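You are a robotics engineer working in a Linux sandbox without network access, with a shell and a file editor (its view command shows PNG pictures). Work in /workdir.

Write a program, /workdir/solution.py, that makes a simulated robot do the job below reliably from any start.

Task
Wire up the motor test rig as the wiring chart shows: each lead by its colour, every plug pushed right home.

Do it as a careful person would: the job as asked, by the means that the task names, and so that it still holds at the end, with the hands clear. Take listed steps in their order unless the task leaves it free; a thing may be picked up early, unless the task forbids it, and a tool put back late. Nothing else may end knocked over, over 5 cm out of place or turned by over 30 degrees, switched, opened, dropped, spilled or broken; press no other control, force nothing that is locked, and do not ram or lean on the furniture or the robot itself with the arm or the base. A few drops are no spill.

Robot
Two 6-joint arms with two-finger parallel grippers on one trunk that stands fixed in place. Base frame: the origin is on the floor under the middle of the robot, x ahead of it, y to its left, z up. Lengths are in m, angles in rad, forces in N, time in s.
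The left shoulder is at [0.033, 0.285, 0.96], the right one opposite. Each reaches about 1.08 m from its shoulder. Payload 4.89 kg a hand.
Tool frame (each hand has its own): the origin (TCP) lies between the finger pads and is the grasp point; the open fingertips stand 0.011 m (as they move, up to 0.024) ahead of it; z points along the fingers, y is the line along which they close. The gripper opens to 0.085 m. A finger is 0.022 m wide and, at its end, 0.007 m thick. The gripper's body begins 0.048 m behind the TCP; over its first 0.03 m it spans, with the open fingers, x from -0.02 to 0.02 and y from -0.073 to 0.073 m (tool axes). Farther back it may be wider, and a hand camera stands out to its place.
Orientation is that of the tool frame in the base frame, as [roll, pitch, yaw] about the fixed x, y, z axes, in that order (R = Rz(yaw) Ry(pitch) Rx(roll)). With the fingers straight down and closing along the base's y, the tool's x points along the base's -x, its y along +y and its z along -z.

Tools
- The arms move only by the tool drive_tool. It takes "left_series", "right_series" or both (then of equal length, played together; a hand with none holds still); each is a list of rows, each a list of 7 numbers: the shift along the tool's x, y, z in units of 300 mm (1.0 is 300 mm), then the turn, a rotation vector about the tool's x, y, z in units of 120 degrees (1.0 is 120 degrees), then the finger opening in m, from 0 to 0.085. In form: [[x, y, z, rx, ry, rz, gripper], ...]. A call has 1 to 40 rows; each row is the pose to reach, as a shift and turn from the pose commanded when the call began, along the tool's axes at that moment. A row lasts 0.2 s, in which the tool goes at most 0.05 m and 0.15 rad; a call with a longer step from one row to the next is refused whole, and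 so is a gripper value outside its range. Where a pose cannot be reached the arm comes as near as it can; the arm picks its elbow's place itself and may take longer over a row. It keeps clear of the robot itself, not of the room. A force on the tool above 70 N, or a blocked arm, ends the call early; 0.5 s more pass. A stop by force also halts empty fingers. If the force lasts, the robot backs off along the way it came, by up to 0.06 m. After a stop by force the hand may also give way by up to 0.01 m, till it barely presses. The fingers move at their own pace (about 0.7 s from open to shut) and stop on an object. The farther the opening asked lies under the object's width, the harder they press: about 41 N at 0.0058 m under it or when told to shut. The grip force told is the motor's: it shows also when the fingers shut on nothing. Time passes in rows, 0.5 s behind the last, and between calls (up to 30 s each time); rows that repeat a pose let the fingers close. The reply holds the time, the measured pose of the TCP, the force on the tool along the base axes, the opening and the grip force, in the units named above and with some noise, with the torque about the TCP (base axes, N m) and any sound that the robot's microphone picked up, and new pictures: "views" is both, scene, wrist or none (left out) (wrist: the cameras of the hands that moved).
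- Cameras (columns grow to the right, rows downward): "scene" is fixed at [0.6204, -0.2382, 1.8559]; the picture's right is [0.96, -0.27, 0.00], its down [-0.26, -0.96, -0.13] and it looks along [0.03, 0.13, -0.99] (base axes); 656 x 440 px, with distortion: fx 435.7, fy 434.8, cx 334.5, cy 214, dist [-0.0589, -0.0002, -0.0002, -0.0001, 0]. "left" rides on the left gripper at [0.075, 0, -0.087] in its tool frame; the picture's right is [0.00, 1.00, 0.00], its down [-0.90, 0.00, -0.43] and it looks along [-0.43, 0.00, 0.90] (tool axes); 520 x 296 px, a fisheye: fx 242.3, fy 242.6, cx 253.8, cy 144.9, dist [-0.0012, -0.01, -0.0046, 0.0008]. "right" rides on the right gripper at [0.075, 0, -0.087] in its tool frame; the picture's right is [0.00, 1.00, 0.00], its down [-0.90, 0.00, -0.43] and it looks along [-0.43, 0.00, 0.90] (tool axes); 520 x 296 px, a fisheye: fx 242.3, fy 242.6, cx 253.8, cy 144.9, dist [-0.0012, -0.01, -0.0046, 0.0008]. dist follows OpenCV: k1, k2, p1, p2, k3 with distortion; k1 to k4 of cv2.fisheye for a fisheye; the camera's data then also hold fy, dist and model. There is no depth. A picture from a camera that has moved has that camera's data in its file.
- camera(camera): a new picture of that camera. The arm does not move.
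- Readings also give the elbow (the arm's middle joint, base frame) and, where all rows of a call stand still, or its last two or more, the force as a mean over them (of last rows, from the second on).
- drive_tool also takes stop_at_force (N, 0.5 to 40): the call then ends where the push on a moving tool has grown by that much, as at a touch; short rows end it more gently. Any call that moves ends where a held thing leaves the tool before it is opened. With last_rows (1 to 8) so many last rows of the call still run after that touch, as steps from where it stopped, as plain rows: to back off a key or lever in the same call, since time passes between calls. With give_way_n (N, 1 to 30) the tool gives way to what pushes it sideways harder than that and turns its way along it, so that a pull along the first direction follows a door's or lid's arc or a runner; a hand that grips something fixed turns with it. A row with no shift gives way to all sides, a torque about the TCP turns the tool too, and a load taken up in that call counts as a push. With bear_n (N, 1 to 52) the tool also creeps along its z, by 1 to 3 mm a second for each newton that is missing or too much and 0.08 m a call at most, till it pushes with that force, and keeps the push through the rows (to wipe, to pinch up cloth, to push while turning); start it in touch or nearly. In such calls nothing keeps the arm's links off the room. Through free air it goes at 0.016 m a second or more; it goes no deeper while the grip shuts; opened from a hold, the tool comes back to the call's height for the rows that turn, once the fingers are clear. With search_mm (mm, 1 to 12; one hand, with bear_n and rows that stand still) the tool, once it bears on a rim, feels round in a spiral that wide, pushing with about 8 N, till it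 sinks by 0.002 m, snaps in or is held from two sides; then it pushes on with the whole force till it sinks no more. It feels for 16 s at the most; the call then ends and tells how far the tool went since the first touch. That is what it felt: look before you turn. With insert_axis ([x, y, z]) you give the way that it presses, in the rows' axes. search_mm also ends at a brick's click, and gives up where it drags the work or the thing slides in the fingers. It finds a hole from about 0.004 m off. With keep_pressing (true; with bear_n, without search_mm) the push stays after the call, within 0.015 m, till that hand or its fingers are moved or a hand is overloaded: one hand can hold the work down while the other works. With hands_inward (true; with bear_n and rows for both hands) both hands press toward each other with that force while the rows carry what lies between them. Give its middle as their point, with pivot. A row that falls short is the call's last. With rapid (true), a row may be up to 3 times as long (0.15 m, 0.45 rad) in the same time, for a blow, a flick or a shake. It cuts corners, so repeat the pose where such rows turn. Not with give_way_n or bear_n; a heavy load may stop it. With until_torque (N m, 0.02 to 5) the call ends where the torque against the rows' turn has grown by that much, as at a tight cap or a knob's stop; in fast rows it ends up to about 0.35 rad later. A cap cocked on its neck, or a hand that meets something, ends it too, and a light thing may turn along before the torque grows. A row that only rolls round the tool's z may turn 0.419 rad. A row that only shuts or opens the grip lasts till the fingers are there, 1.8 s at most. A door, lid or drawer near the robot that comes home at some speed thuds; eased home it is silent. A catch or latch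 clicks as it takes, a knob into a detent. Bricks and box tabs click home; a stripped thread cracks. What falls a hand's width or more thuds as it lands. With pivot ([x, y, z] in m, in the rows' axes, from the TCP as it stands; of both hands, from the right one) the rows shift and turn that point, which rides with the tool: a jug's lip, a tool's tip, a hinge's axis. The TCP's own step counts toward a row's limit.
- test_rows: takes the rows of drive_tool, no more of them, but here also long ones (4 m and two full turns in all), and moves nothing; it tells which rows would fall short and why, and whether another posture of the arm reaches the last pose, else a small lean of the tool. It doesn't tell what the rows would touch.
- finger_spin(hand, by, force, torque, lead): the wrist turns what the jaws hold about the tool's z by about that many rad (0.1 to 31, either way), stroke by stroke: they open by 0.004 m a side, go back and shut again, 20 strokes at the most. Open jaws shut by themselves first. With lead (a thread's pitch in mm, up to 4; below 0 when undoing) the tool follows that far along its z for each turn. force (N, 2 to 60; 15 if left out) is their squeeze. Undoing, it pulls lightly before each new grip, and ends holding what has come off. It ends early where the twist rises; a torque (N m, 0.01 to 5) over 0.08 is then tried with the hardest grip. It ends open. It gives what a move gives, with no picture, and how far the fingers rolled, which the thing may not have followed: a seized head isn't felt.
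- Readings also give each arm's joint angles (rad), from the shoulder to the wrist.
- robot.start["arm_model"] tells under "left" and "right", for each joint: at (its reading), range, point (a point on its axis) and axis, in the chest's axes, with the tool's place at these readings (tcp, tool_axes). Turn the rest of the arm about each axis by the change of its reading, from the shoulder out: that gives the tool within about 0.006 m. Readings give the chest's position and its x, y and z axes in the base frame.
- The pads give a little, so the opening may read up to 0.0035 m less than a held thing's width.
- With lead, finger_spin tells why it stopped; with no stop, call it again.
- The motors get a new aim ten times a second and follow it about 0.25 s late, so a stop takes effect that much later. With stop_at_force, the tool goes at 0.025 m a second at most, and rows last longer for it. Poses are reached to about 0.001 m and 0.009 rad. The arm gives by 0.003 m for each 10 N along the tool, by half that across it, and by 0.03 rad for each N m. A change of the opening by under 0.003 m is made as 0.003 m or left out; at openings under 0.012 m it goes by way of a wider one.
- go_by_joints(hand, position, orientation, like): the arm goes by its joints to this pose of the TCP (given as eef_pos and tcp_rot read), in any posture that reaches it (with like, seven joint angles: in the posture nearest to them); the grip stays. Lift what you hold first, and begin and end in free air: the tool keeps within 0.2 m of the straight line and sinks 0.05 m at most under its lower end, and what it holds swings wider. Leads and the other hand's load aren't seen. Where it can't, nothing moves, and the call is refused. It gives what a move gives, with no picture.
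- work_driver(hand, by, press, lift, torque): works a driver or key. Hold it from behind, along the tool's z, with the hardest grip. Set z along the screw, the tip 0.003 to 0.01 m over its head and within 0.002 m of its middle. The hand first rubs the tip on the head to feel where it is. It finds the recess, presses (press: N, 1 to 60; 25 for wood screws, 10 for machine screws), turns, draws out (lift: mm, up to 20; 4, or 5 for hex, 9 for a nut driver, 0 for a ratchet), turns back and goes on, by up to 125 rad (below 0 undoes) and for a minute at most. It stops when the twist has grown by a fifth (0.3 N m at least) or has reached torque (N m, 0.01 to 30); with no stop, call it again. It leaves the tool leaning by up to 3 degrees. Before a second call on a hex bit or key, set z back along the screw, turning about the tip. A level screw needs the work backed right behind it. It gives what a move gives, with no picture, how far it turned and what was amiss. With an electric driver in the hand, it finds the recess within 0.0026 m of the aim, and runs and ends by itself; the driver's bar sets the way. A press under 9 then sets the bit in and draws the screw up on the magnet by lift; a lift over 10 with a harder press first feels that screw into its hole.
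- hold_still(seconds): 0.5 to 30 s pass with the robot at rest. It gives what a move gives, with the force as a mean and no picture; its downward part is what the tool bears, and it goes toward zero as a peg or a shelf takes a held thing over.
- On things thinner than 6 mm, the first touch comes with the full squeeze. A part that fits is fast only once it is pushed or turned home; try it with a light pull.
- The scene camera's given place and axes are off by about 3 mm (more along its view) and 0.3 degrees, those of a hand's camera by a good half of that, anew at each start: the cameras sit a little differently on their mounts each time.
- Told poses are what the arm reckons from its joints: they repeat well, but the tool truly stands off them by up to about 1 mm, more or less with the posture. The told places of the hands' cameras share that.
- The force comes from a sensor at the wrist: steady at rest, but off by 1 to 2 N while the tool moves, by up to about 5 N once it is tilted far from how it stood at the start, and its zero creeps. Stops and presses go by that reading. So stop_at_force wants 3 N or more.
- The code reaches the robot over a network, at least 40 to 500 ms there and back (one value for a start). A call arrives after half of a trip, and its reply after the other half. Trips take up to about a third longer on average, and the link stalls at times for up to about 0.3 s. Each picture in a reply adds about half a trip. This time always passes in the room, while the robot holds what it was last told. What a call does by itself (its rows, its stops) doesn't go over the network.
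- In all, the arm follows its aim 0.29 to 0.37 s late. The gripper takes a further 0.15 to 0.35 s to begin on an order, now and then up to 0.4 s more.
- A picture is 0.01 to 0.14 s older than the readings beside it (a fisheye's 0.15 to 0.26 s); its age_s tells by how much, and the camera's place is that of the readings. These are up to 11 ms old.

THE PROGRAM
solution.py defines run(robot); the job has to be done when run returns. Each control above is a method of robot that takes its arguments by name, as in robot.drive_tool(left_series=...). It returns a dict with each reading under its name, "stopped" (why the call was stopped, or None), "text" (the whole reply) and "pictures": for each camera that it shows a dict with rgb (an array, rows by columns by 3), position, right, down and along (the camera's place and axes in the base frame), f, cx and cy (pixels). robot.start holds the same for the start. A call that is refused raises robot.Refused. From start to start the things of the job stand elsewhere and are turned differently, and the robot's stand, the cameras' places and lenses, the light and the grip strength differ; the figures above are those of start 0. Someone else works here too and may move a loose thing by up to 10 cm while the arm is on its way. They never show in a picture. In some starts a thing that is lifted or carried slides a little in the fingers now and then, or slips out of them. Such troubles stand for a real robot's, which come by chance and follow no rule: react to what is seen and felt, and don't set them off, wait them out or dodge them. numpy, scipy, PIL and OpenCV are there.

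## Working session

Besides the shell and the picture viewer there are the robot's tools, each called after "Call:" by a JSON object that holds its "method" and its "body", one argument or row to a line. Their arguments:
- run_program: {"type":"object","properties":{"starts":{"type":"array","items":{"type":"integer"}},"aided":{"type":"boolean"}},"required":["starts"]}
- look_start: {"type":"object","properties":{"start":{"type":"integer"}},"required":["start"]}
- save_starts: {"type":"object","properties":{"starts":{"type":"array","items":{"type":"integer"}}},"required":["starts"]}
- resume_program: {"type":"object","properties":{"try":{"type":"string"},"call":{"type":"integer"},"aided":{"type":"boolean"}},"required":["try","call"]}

Start 0 reads:
clock: 0.0
left_eef_pos: [0.5894, 0.1792, 1.1077]
left_tcp_rot: [-3.14, 0.0, 3.14]
left_contact_force: [0.0, 0.0, 0.0]
left_ft_torque: [0.0, 0.0, 0.0]
left_gripper_width: 0.0851
left_grasp_force: 0.0
left_joint angles: [0.194, 0.176, 0.0, 1.468, 1.644, 1.569, 0.192]
left_elbow: [0.132, 0.399, 1.378]
right_eef_pos: [0.5013, -0.3876, 1.066]
right_tcp_rot: [-3.14, 0.002, -3.141]
right_contact_force: [0.0, 0.0, 0.0]
right_ft_torque: [0.0, 0.0, 0.0]
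right_gripper_width: 0.0851
right_grasp_force: 0.2
right_joint angles: [-0.234, -0.152, 0.0, 1.908, 1.759, 1.573, -0.234]
right_elbow: [-0.0011, -0.398, 1.3799]
chest position: [0.0, 0.0001, 0.96]
chest axes: [[1.0, 0.0, 0.0], [0.0, 1.0, 0.0], [0.0, 0.0, 1.0]]
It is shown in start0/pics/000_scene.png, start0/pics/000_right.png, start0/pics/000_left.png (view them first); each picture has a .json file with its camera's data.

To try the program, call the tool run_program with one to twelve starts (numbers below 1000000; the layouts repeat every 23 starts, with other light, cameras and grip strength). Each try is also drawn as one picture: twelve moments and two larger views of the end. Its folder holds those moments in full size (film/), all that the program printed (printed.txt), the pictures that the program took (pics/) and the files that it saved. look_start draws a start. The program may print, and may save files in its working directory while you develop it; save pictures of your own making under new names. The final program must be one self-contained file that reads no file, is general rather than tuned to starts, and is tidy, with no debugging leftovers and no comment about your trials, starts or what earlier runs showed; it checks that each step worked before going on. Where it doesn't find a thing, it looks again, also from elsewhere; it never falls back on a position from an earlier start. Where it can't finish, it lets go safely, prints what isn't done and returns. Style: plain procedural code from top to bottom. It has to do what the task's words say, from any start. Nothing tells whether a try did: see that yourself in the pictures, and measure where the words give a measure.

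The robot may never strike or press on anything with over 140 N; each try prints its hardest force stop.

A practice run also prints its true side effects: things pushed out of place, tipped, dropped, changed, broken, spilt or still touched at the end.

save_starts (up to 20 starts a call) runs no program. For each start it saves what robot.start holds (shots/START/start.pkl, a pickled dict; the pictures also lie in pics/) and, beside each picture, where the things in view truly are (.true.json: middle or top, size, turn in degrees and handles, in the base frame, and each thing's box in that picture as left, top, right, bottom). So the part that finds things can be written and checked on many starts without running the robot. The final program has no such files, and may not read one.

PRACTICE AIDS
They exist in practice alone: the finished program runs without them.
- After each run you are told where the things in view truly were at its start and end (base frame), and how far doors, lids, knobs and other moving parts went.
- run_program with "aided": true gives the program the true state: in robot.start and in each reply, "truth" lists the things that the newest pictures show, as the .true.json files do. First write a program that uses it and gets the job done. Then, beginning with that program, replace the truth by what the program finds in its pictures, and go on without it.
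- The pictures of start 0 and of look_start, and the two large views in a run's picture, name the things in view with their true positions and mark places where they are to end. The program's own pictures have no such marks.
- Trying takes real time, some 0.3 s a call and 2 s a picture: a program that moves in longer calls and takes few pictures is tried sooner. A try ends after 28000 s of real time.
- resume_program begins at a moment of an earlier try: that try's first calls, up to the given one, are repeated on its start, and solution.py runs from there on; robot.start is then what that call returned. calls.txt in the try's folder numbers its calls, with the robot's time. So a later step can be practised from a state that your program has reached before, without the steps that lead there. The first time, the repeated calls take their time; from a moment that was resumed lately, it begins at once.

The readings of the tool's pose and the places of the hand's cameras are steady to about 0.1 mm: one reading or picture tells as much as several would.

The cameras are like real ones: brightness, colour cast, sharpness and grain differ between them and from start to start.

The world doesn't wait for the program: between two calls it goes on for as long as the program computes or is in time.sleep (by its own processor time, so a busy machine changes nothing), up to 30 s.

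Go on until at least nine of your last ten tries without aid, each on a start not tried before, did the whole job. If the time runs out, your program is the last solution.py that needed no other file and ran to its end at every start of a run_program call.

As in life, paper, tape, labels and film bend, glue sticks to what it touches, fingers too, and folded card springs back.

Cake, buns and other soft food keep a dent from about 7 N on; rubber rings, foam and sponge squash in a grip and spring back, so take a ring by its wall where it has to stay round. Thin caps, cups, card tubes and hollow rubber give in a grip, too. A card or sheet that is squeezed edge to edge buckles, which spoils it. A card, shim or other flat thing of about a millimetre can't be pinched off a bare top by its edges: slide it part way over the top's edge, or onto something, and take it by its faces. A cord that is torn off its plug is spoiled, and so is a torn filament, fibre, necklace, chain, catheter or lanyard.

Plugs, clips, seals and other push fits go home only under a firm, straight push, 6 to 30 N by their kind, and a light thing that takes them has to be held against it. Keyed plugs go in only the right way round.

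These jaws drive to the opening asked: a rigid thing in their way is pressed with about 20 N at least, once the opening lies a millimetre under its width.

```bash
cd /workdir; ls -laR . | head -50; cat start0/pics/*.json; nproc; free -g; python3 -c "import cv2, scipy, numpy; print(cv2.__version__, scipy.__version__, numpy.__version__)"; python3 --version
```

```text
.:
total 16
drwxr-xr-x  4 agent agent 4096 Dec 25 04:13 .
drwxr-xr-x 22 root  root  4096 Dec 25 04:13 ..
drwxr-xr-x  2 agent agent 4096 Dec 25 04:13 pics
drwxr-xr-x  3 agent agent 4096 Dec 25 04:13 start0

./pics:
total 8
drwxr-xr-x 2 agent agent 4096 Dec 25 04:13 .
drwxr-xr-x 4 agent agent 4096 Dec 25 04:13 ..

./start0:
total 12
drwxr-xr-x 3 agent agent 4096 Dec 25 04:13 .
drwxr-xr-x 4 agent agent 4096 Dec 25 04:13 ..
drwxr-xr-x 2 agent agent 4096 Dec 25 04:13 pics

./start0/pics:
total 800
drwxr-xr-x 2 agent agent   4096 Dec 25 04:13 .
drwxr-xr-x 3 agent agent   4096 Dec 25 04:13 ..
-rw-r--r-- 1 agent agent    272 Jan  1  1970 000_left.json
-rw-r--r-- 1 agent agent 207282 Jan  1  1970 000_left.png
-rw-r--r-- 1 agent agent    272 Jan  1  1970 000_right.json
-rw-r--r-- 1 agent agent 198616 Jan  1  1970 000_right.png
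-rw-r--r-- 1 agent agent    280 Jan  1  1970 000_scene.json
-rw-r--r-- 1 agent agent 386231 Jan  1  1970 000_scene.png
{"position": [0.5139, 0.1799, 1.195], "right": [0.0016, 1.0, -0.0004], "down": [0.9023, -0.0012, 0.4312], "along": [0.4312, -0.0011, -0.9023], "f": 242.3, "cx": 253.8, "cy": 144.9, "fy": 242.6, "dist": [-0.0012, -0.01, -0.0046, 0.0008], "model": "fisheye", "age_s": 0.224}{"position": [0.426, -0.3871, 1.1536], "right": [0.0002, 1.0, -0.0009], "down": [0.9015, 0.0003, 0.4329], "along": [0.4329, -0.0009, -0.9015], "f": 242.3, "cx": 253.8, "cy": 144.9, "fy": 242.6, "dist": [-0.0012, -0.01, -0.0046, 0.0008], "model": "fisheye", "age_s": 0.232}{"position": [0.6204, -0.2382, 1.8559], "right": [0.9641, -0.2655, 0.0], "down": [-0.2632, -0.9559, -0.1304], "along": [0.0346, 0.1258, -0.9915], "f": 435.7, "cx": 334.5, "cy": 214.0, "fy": 434.8, "dist": [-0.0589, -0.0002, -0.0002, -0.0001, 0], "model": "radial", "age_s": 0.035}2
               total        used        free      shared  buff/cache   available
Mem:               3           0           3           0           0           3
Swap:              0           0           0
4.12.0 1.16.1 2.3.5
Python 3.13.15
```

View /workdir/start0/pics/000_scene.png

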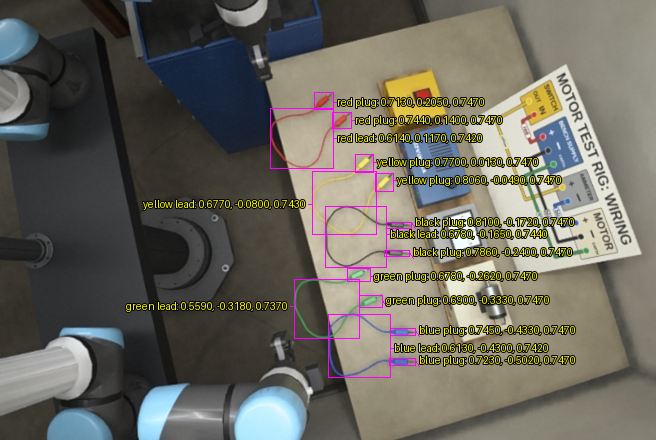

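View /workdir/start0/pics/000_left.png

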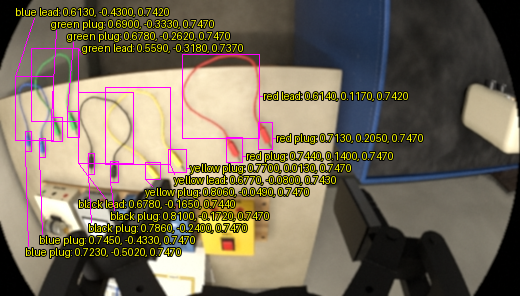

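View /workdir/start0/pics/000_right.png

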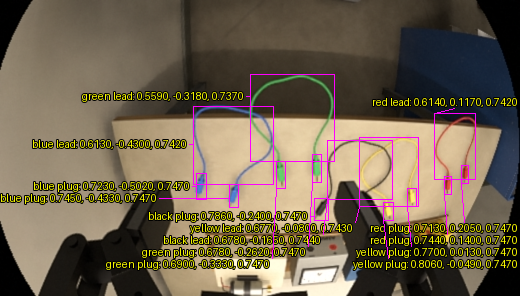

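Call:
{"method": "save_starts", "body": {
  "starts": [0,1,2,3,4,5,6,7,8,9,10,11,12,13,14,15,16,17,18,19]
}}

```text
shots/0: start.pkl, pics/000_scene.true.json, pics/000_right.true.json, pics/000_left.true.json
shots/1: start.pkl, pics/000_scene.true.json, pics/000_right.true.json, pics/000_left.true.json
shots/2: start.pkl, pics/000_scene.true.json, pics/000_right.true.json, pics/000_left.true.json
shots/3: start.pkl, pics/000_scene.true.json, pics/000_right.true.json, pics/000_left.true.json
shots/4: start.pkl, pics/000_scene.true.json, pics/000_right.true.json, pics/000_left.true.json
shots/5: start.pkl, pics/000_scene.true.json, pics/000_right.true.json, pics/000_left.true.json
shots/6: start.pkl, pics/000_scene.true.json, pics/000_right.true.json, pics/000_left.true.json
shots/7: start.pkl, pics/000_scene.true.json, pics/000_right.true.json, pics/000_left.true.json
shots/8: start.pkl, pics/000_scene.true.json, pics/000_right.true.json, pics/000_left.true.json
shots/9: start.pkl, pics/000_scene.true.json, pics/000_right.true.json, pics/000_left.true.json
shots/10: start.pkl, pics/000_scene.true.json, pics/000_right.true.json, pics/000_left.true.json
shots/11: start.pkl, pics/000_scene.true.json, pics/000_right.true.json, pics/000_left.true.json
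shots/12: start.pkl, pics/000_scene.true.json, pics/000_right.true.json, pics/000_left.true.json
shots/13: start.pkl, pics/000_scene.true.json, pics/000_right.true.json, pics/000_left.true.json
shots/14: start.pkl, pics/000_scene.true.json, pics/000_right.true.json, pics/000_left.true.json
shots/15: start.pkl, pics/000_scene.true.json, pics/000_right.true.json, pics/000_left.true.json
shots/16: start.pkl, pics/000_scene.true.json, pics/000_right.true.json, pics/000_left.true.json
shots/17: start.pkl, pics/000_scene.true.json, pics/000_right.true.json, pics/000_left.true.json
shots/18: start.pkl, pics/000_scene.true.json, pics/000_right.true.json, pics/000_left.true.json
shots/19: start.pkl, pics/000_scene.true.json, pics/000_right.true.json, pics/000_left.true.json
```

Call:
{"method": "save_starts", "body": {
  "starts": [20,21,22,23,24,25,26,27,28,29,30,31,32,33,34,35,36,37,38,39]
}}

```text
shots/20: start.pkl, pics/000_scene.true.json, pics/000_right.true.json, pics/000_left.true.json
shots/21: start.pkl, pics/000_scene.true.json, pics/000_right.true.json, pics/000_left.true.json
shots/22: start.pkl, pics/000_scene.true.json, pics/000_right.true.json, pics/000_left.true.json
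shots/23: start.pkl, pics/000_scene.true.json, pics/000_right.true.json, pics/000_left.true.json
shots/24: start.pkl, pics/000_scene.true.json, pics/000_right.true.json, pics/000_left.true.json
shots/25: start.pkl, pics/000_scene.true.json, pics/000_right.true.json, pics/000_left.true.json
shots/26: start.pkl, pics/000_scene.true.json, pics/000_right.true.json, pics/000_left.true.json
shots/27: start.pkl, pics/000_scene.true.json, pics/000_right.true.json, pics/000_left.true.json
shots/28: start.pkl, pics/000_scene.true.json, pics/000_right.true.json, pics/000_left.true.json
shots/29: start.pkl, pics/000_scene.true.json, pics/000_right.true.json, pics/000_left.true.json
shots/30: start.pkl, pics/000_scene.true.json, pics/000_right.true.json, pics/000_left.true.json
shots/31: start.pkl, pics/000_scene.true.json, pics/000_right.true.json, pics/000_left.true.json
shots/32: start.pkl, pics/000_scene.true.json, pics/000_right.true.json, pics/000_left.true.json
shots/33: start.pkl, pics/000_scene.true.json, pics/000_right.true.json, pics/000_left.true.json
shots/34: start.pkl, pics/000_scene.true.json, pics/000_right.true.json, pics/000_left.true.json
shots/35: start.pkl, pics/000_scene.true.json, pics/000_right.true.json, pics/000_left.true.json
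shots/36: start.pkl, pics/000_scene.true.json, pics/000_right.true.json, pics/000_left.true.json
shots/37: start.pkl, pics/000_scene.true.json, pics/000_right.true.json, pics/000_left.true.json
shots/38: start.pkl, pics/000_scene.true.json, pics/000_right.true.json, pics/000_left.true.json
shots/39: start.pkl, pics/000_scene.true.json, pics/000_right.true.json, pics/000_left.true.json
```

```bash
cd /workdir; ls shots/0 shots/0/pics; cat shots/0/pics/000_scene.true.json; python3 -c "
import pickle
d=pickle.load(open('shots/0/start.pkl','rb'))
for k,v in d.items():
    if k=='pictures':
        for c,p in v.items(): print(c,{a:(b if a!='rgb' else b.shape) for a,b in p.items()})
    else: print(k,':',v)
"
```

```text
shots/0:
pics
start.pkl

shots/0/pics:
000_left.json
000_left.png
000_left.true.json
000_right.json
000_right.png
000_right.true.json
000_scene.json
000_scene.png
000_scene.true.json
{"time_s": 0.0, "things": [{"name": "red lead", "centre": [0.614, 0.117, 0.742], "corners": [[0.681, 0.189, 0.747], [0.553, 0.165, 0.741], [0.604, 0.043, 0.742], [0.712, 0.124, 0.747]], "top_z": 0.747, "box": [270, 108, 333, 168]}, {"name": "red plug", "centre": [0.713, 0.205, 0.747], "size": [0.014, 0.014, 0.052], "yaw": -64.0, "tilt": 90, "foot_top_z": [0.74, 0.754], "box": [314, 92, 333, 109]}, {"name": "red plug", "centre": [0.744, 0.14, 0.747], "size": [0.014, 0.014, 0.052], "yaw": -64.0, "tilt": 90, "foot_top_z": [0.74, 0.754], "box": [332, 112, 351, 128]}, {"name": "yellow lead", "centre": [0.677, -0.08, 0.743], "corners": [[0.739, -0.004, 0.747], [0.612, -0.041, 0.742], [0.672, -0.156, 0.742], [0.775, -0.067, 0.747]], "top_z": 0.747, "box": [312, 171, 376, 234]}, {"name": "yellow plug", "centre": [0.77, 0.013, 0.747], "size": [0.014, 0.014, 0.052], "yaw": -61.0, "tilt":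 90, "foot_top_z": [0.74, 0.754], "box": [355, 154, 373, 172]}, {"name": "yellow plug", "centre": [0.806, -0.049, 0.747], "size": [0.014, 0.014, 0.052], "yaw": -60.0, "tilt": 90, "foot_top_z": [0.74, 0.754], "box": [375, 173, 393, 191]}, {"name": "black lead", "centre": [0.678, -0.165, 0.744], "corners": [[0.655, -0.094, 0.747], [0.619, -0.21, 0.742], [0.752, -0.228, 0.747], [0.776, -0.16, 0.747]], "top_z": 0.747, "box": [325, 206, 386, 267]}, {"name": "black plug", "centre": [0.81, -0.172, 0.747], "size": [0.014, 0.014, 0.052], "yaw": -109.0, "tilt": 90, "foot_top_z": [0.74, 0.754], "box": [386, 222, 411, 228]}, {"name": "black plug", "centre": [0.786, -0.24, 0.747], "size": [0.014, 0.014, 0.052], "yaw": -109.0, "tilt": 90, "foot_top_z": [0.74, 0.754], "box": [384, 250, 409, 256]}, {"name": "green lead", "centre": [0.559, -0.318, 0.737], "corners": [[0.642, -0.268, 0.747], [0.507, -0.266, 0.727], [0.532, -0.387, 0.737], [0.655, -0.34, 0.747]], "top_z": 0.747, "box": [294, 279, 359, 338]}, {"name": "green plug", "centre": [0.678, -0.262, 0.747], "size": [0.014, 0.014, 0.052], "yaw": -80.0, "tilt": 90, "foot_top_z": [0.74, 0.754], "box": [347, 268, 370, 281]}, {"name": "green plug", "centre": [0.69, -0.333, 0.747], "size": [0.014, 0.014, 0.052], "yaw": -80.0, "tilt": 90, "foot_top_z": [0.74, 0.754], "box": [359, 295, 382, 307]}, {"name": "blue lead", "centre": [0.613, -0.43, 0.742], "corners": [[0.576, -0.367, 0.742], [0.555, -0.483, 0.741], [0.689, -0.491, 0.747], [0.71, -0.422, 0.747]], "top_z": 0.747, "box": [328, 314, 390, 377]}, {"name": "blue plug", "centre": [0.745, -0.433, 0.747], "size": [0.014, 0.014, 0.052], "yaw": -107.0, "tilt": 90, "foot_top_z": [0.74, 0.754], "box": [390, 328, 415, 335]}, {"name": "blue plug", "centre": [0.723, -0.502, 0.747], "size": [0.014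, 0.014, 0.052], "yaw": -107.0, "tilt": 90, "foot_top_z": [0.74, 0.754], "box": [389, 358, 415, 365]}]}stopped : None
text : clock: 0.0
left_eef_pos: [0.5894, 0.1792, 1.1077]
left_tcp_rot: [-3.14, 0.0, 3.14]
left_contact_force: [0.0, 0.0, 0.0]
left_ft_torque: [0.0, 0.0, 0.0]
left_gripper_width: 0.0851
left_grasp_force: 0.0
left_joint angles: [0.194, 0.176, 0.0, 1.468, 1.644, 1.569, 0.192]
left_elbow: [0.132, 0.399, 1.378]
right_eef_pos: [0.5013, -0.3876, 1.066]
right_tcp_rot: [-3.14, 0.002, -3.141]
right_contact_force: [0.0, 0.0, 0.0]
right_ft_torque: [0.0, 0.0, 0.0]
right_gripper_width: 0.0851
right_grasp_force: 0.2
right_joint angles: [-0.234, -0.152, 0.0, 1.908, 1.759, 1.573, -0.234]
right_elbow: [-0.0011, -0.398, 1.3799]
chest position: [0.0, 0.0001, 0.96]
chest axes: [[1.0, 0.0, 0.0], [0.0, 1.0, 0.0], [0.0, 0.0, 1.0]]
clock : 0.0
left_eef_pos : [0.5894, 0.1792, 1.1077]
left_tcp_rot : [-3.14, 0.0, 3.14]
left_contact_force : [0.0, 0.0, 0.0]
left_ft_torque : [0.0, 0.0, 0.0]
left_gripper_width : 0.0851
left_grasp_force : 0.0
left_joint angles : [0.194, 0.176, 0.0, 1.468, 1.644, 1.569, 0.192]
left_elbow : [0.132, 0.399, 1.378]
right_eef_pos : [0.5013, -0.3876, 1.066]
right_tcp_rot : [-3.14, 0.002, -3.141]
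right_contact_force : [0.0, 0.0, 0.0]
right_ft_torque : [0.0, 0.0, 0.0]
right_gripper_width : 0.0851
right_grasp_force : 0.2
right_joint angles : [-0.234, -0.152, 0.0, 1.908, 1.759, 1.573, -0.234]
right_elbow : [-0.0011, -0.398, 1.3799]
chest position : [0.0, 0.0001, 0.96]
chest axes : [[1.0, 0.0, 0.0], [0.0, 1.0, 0.0], [0.0, 0.0, 1.0]]
scene {'position': array([ 0.6204, -0.2382,  1.8559]), 'right': array([ 0.9641, -0.2655,  0.    ]), 'down': array([-0.2632, -0.9559, -0.1304]), 'along': array([ 0.0346,  0.1258, -0.9915]), 'f': 435.7, 'cx': 334.5, 'cy': 214.0, 'fy': 434.8, 'dist': array([-0.0589, -0.0002, -0.0002, -0.0001,  0.    ]), 'model': 'radial', 'age_s': 0.035, 'rgb': (440, 656, 3)}
right {'position': array([ 0.426 , -0.3871,  1.1536]), 'right': array([ 2.e-04,  1.e+00, -9.e-04]), 'down': array([9.015e-01, 3.000e-04, 4.329e-01]), 'along': array([ 4.329e-01, -9.000e-04, -9.015e-01]), 'f': 242.3, 'cx': 253.8, 'cy': 144.9, 'fy': 242.6, 'dist': array([-0.0012, -0.01  , -0.0046,  0.0008]), 'model': 'fisheye', 'age_s': 0.232, 'rgb': (296, 520, 3)}
left {'position': array([0.5139, 0.1799, 1.195 ]), 'right': array([ 1.6e-03,  1.0e+00, -4.0e-04]), 'down': array([ 0.9023, -0.0012,  0.4312]), 'along': array([ 0.4312, -0.0011, -0.9023]), 'f': 242.3, 'cx': 253.8, 'cy': 144.9, 'fy': 242.6, 'dist': array([-0.0012, -0.01  , -0.0046,  0.0008]), 'model': 'fisheye', 'age_s': 0.224, 'rgb': (296, 520, 3)}
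arm_model : {'left': {'at': [0.19338, 0.17628, 0.0, 1.468, 1.64462, 1.56923, 0.19216], 'range': [[-2.96706, 2.96706], [-1.65806, 1.95477], [0.0, 0.0], [0.03491, 2.86234], [-1.15192, 4.76475], [-2.96706, 2.96706], [-3.05433, 3.05433]], 'point': [[0.06, 0.42, 0.0], [0.0335, 0.2846, 0.0], [0.0335, 0.2846, 0.0], [0.1318, 0.3988, 0.4184], [0.5155, 0.3236, 0.3896], [0.491, 0.199, 0.3896], [0.5892, 0.1796, 0.2897]], 'axis': [[0.0, 0.0, -1.0], [0.1923, 0.9813, 0.0], [0.0, 0.0, 0.0], [0.1923, 0.9813, 0.0], [-0.1923, -0.9813, 0.0], [0.9813, -0.1923, 0.0003], [0.0, 0.0016, 1.0]], 'slides': [False, False, False, False, False, False, False], 'tcp': [0.5892, 0.1794, 0.1476], 'tool_axes': [[-1.0, 0.0013, 0.0], [0.0013, 1.0, -0.0016], [0.0, -0.0016, -1.0]]}, 'right': {'at': [-0.23353, -0.15115, 0.0, 1.90747, 1.75859, 1.57237, -0.233], 'range': [[-2.96706, 2.96706], [-1.65806, 1.95477], [0.0, 0.0], [0.03491, 2.86234], [-1.15192, 4.76475], [-2.96706, 2.96706], [-3.05433, 3.05433]], 'point': [[0.06, -0.42, 0.0], [0.0919, -0.2857, 0.0], [0.0919, -0.2857, 0.0], [-0.0006, -0.3984, 0.4202], [0.3742, -0.4875, 0.3478], [0.4036, -0.364, 0.3478], [0.5011, -0.3873, 0.2481]], 'axis': [[0.0, 0.0, 1.0], [0.2313, 0.9729, 0.0], [0.0, 0.0, 0.0], [0.2313, 0.9729, 0.0], [-0.2313, -0.9729, 0.0], [-0.9729, 0.2313, -0.0023], [0.0019, -0.002, -1.0]], 'slides': [False, False, False, False, False, False, False], 'tcp': [0.5014, -0.3876, 0.106], 'tool_axes': [[-1.0, 0.0004, -0.0019], [0.0004, 1.0, -0.002], [0.0019, -0.002, -1.0]]}}
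```

```bash
cd /workdir; mkdir -p tmp; python3 -c "
import cv2, numpy as np
for g in range(4):
    ims=[cv2.imread(f'shots/{i}/pics/000_scene.png') for i in range(g*6,g*6+6)]
    for i,im in enumerate(ims): 
        print(im.shape); cv2.putText(im,str(g*6+i),(5,25),0,0.9,(0,255,255),2)
    rows=[np.hstack(ims[k*2:k*2+2]) for k in range(3)]
    cv2.imwrite(f'tmp/m{g}.png',np.vstack(rows))
"
```

```text
(440, 656, 3)
(440, 656, 3)
(440, 656, 3)
(440, 656, 3)
(440, 656, 3)
(440, 656, 3)
(440, 656, 3)
(440, 656, 3)
(440, 656, 3)
(440, 656, 3)
(440, 656, 3)
(440, 656, 3)
(440, 656, 3)
(440, 656, 3)
(440, 656, 3)
(440, 656, 3)
(440, 656, 3)
(440, 656, 3)
(440, 656, 3)
(440, 656, 3)
(440, 656, 3)
(440, 656, 3)
(440, 656, 3)
(440, 656, 3)
```

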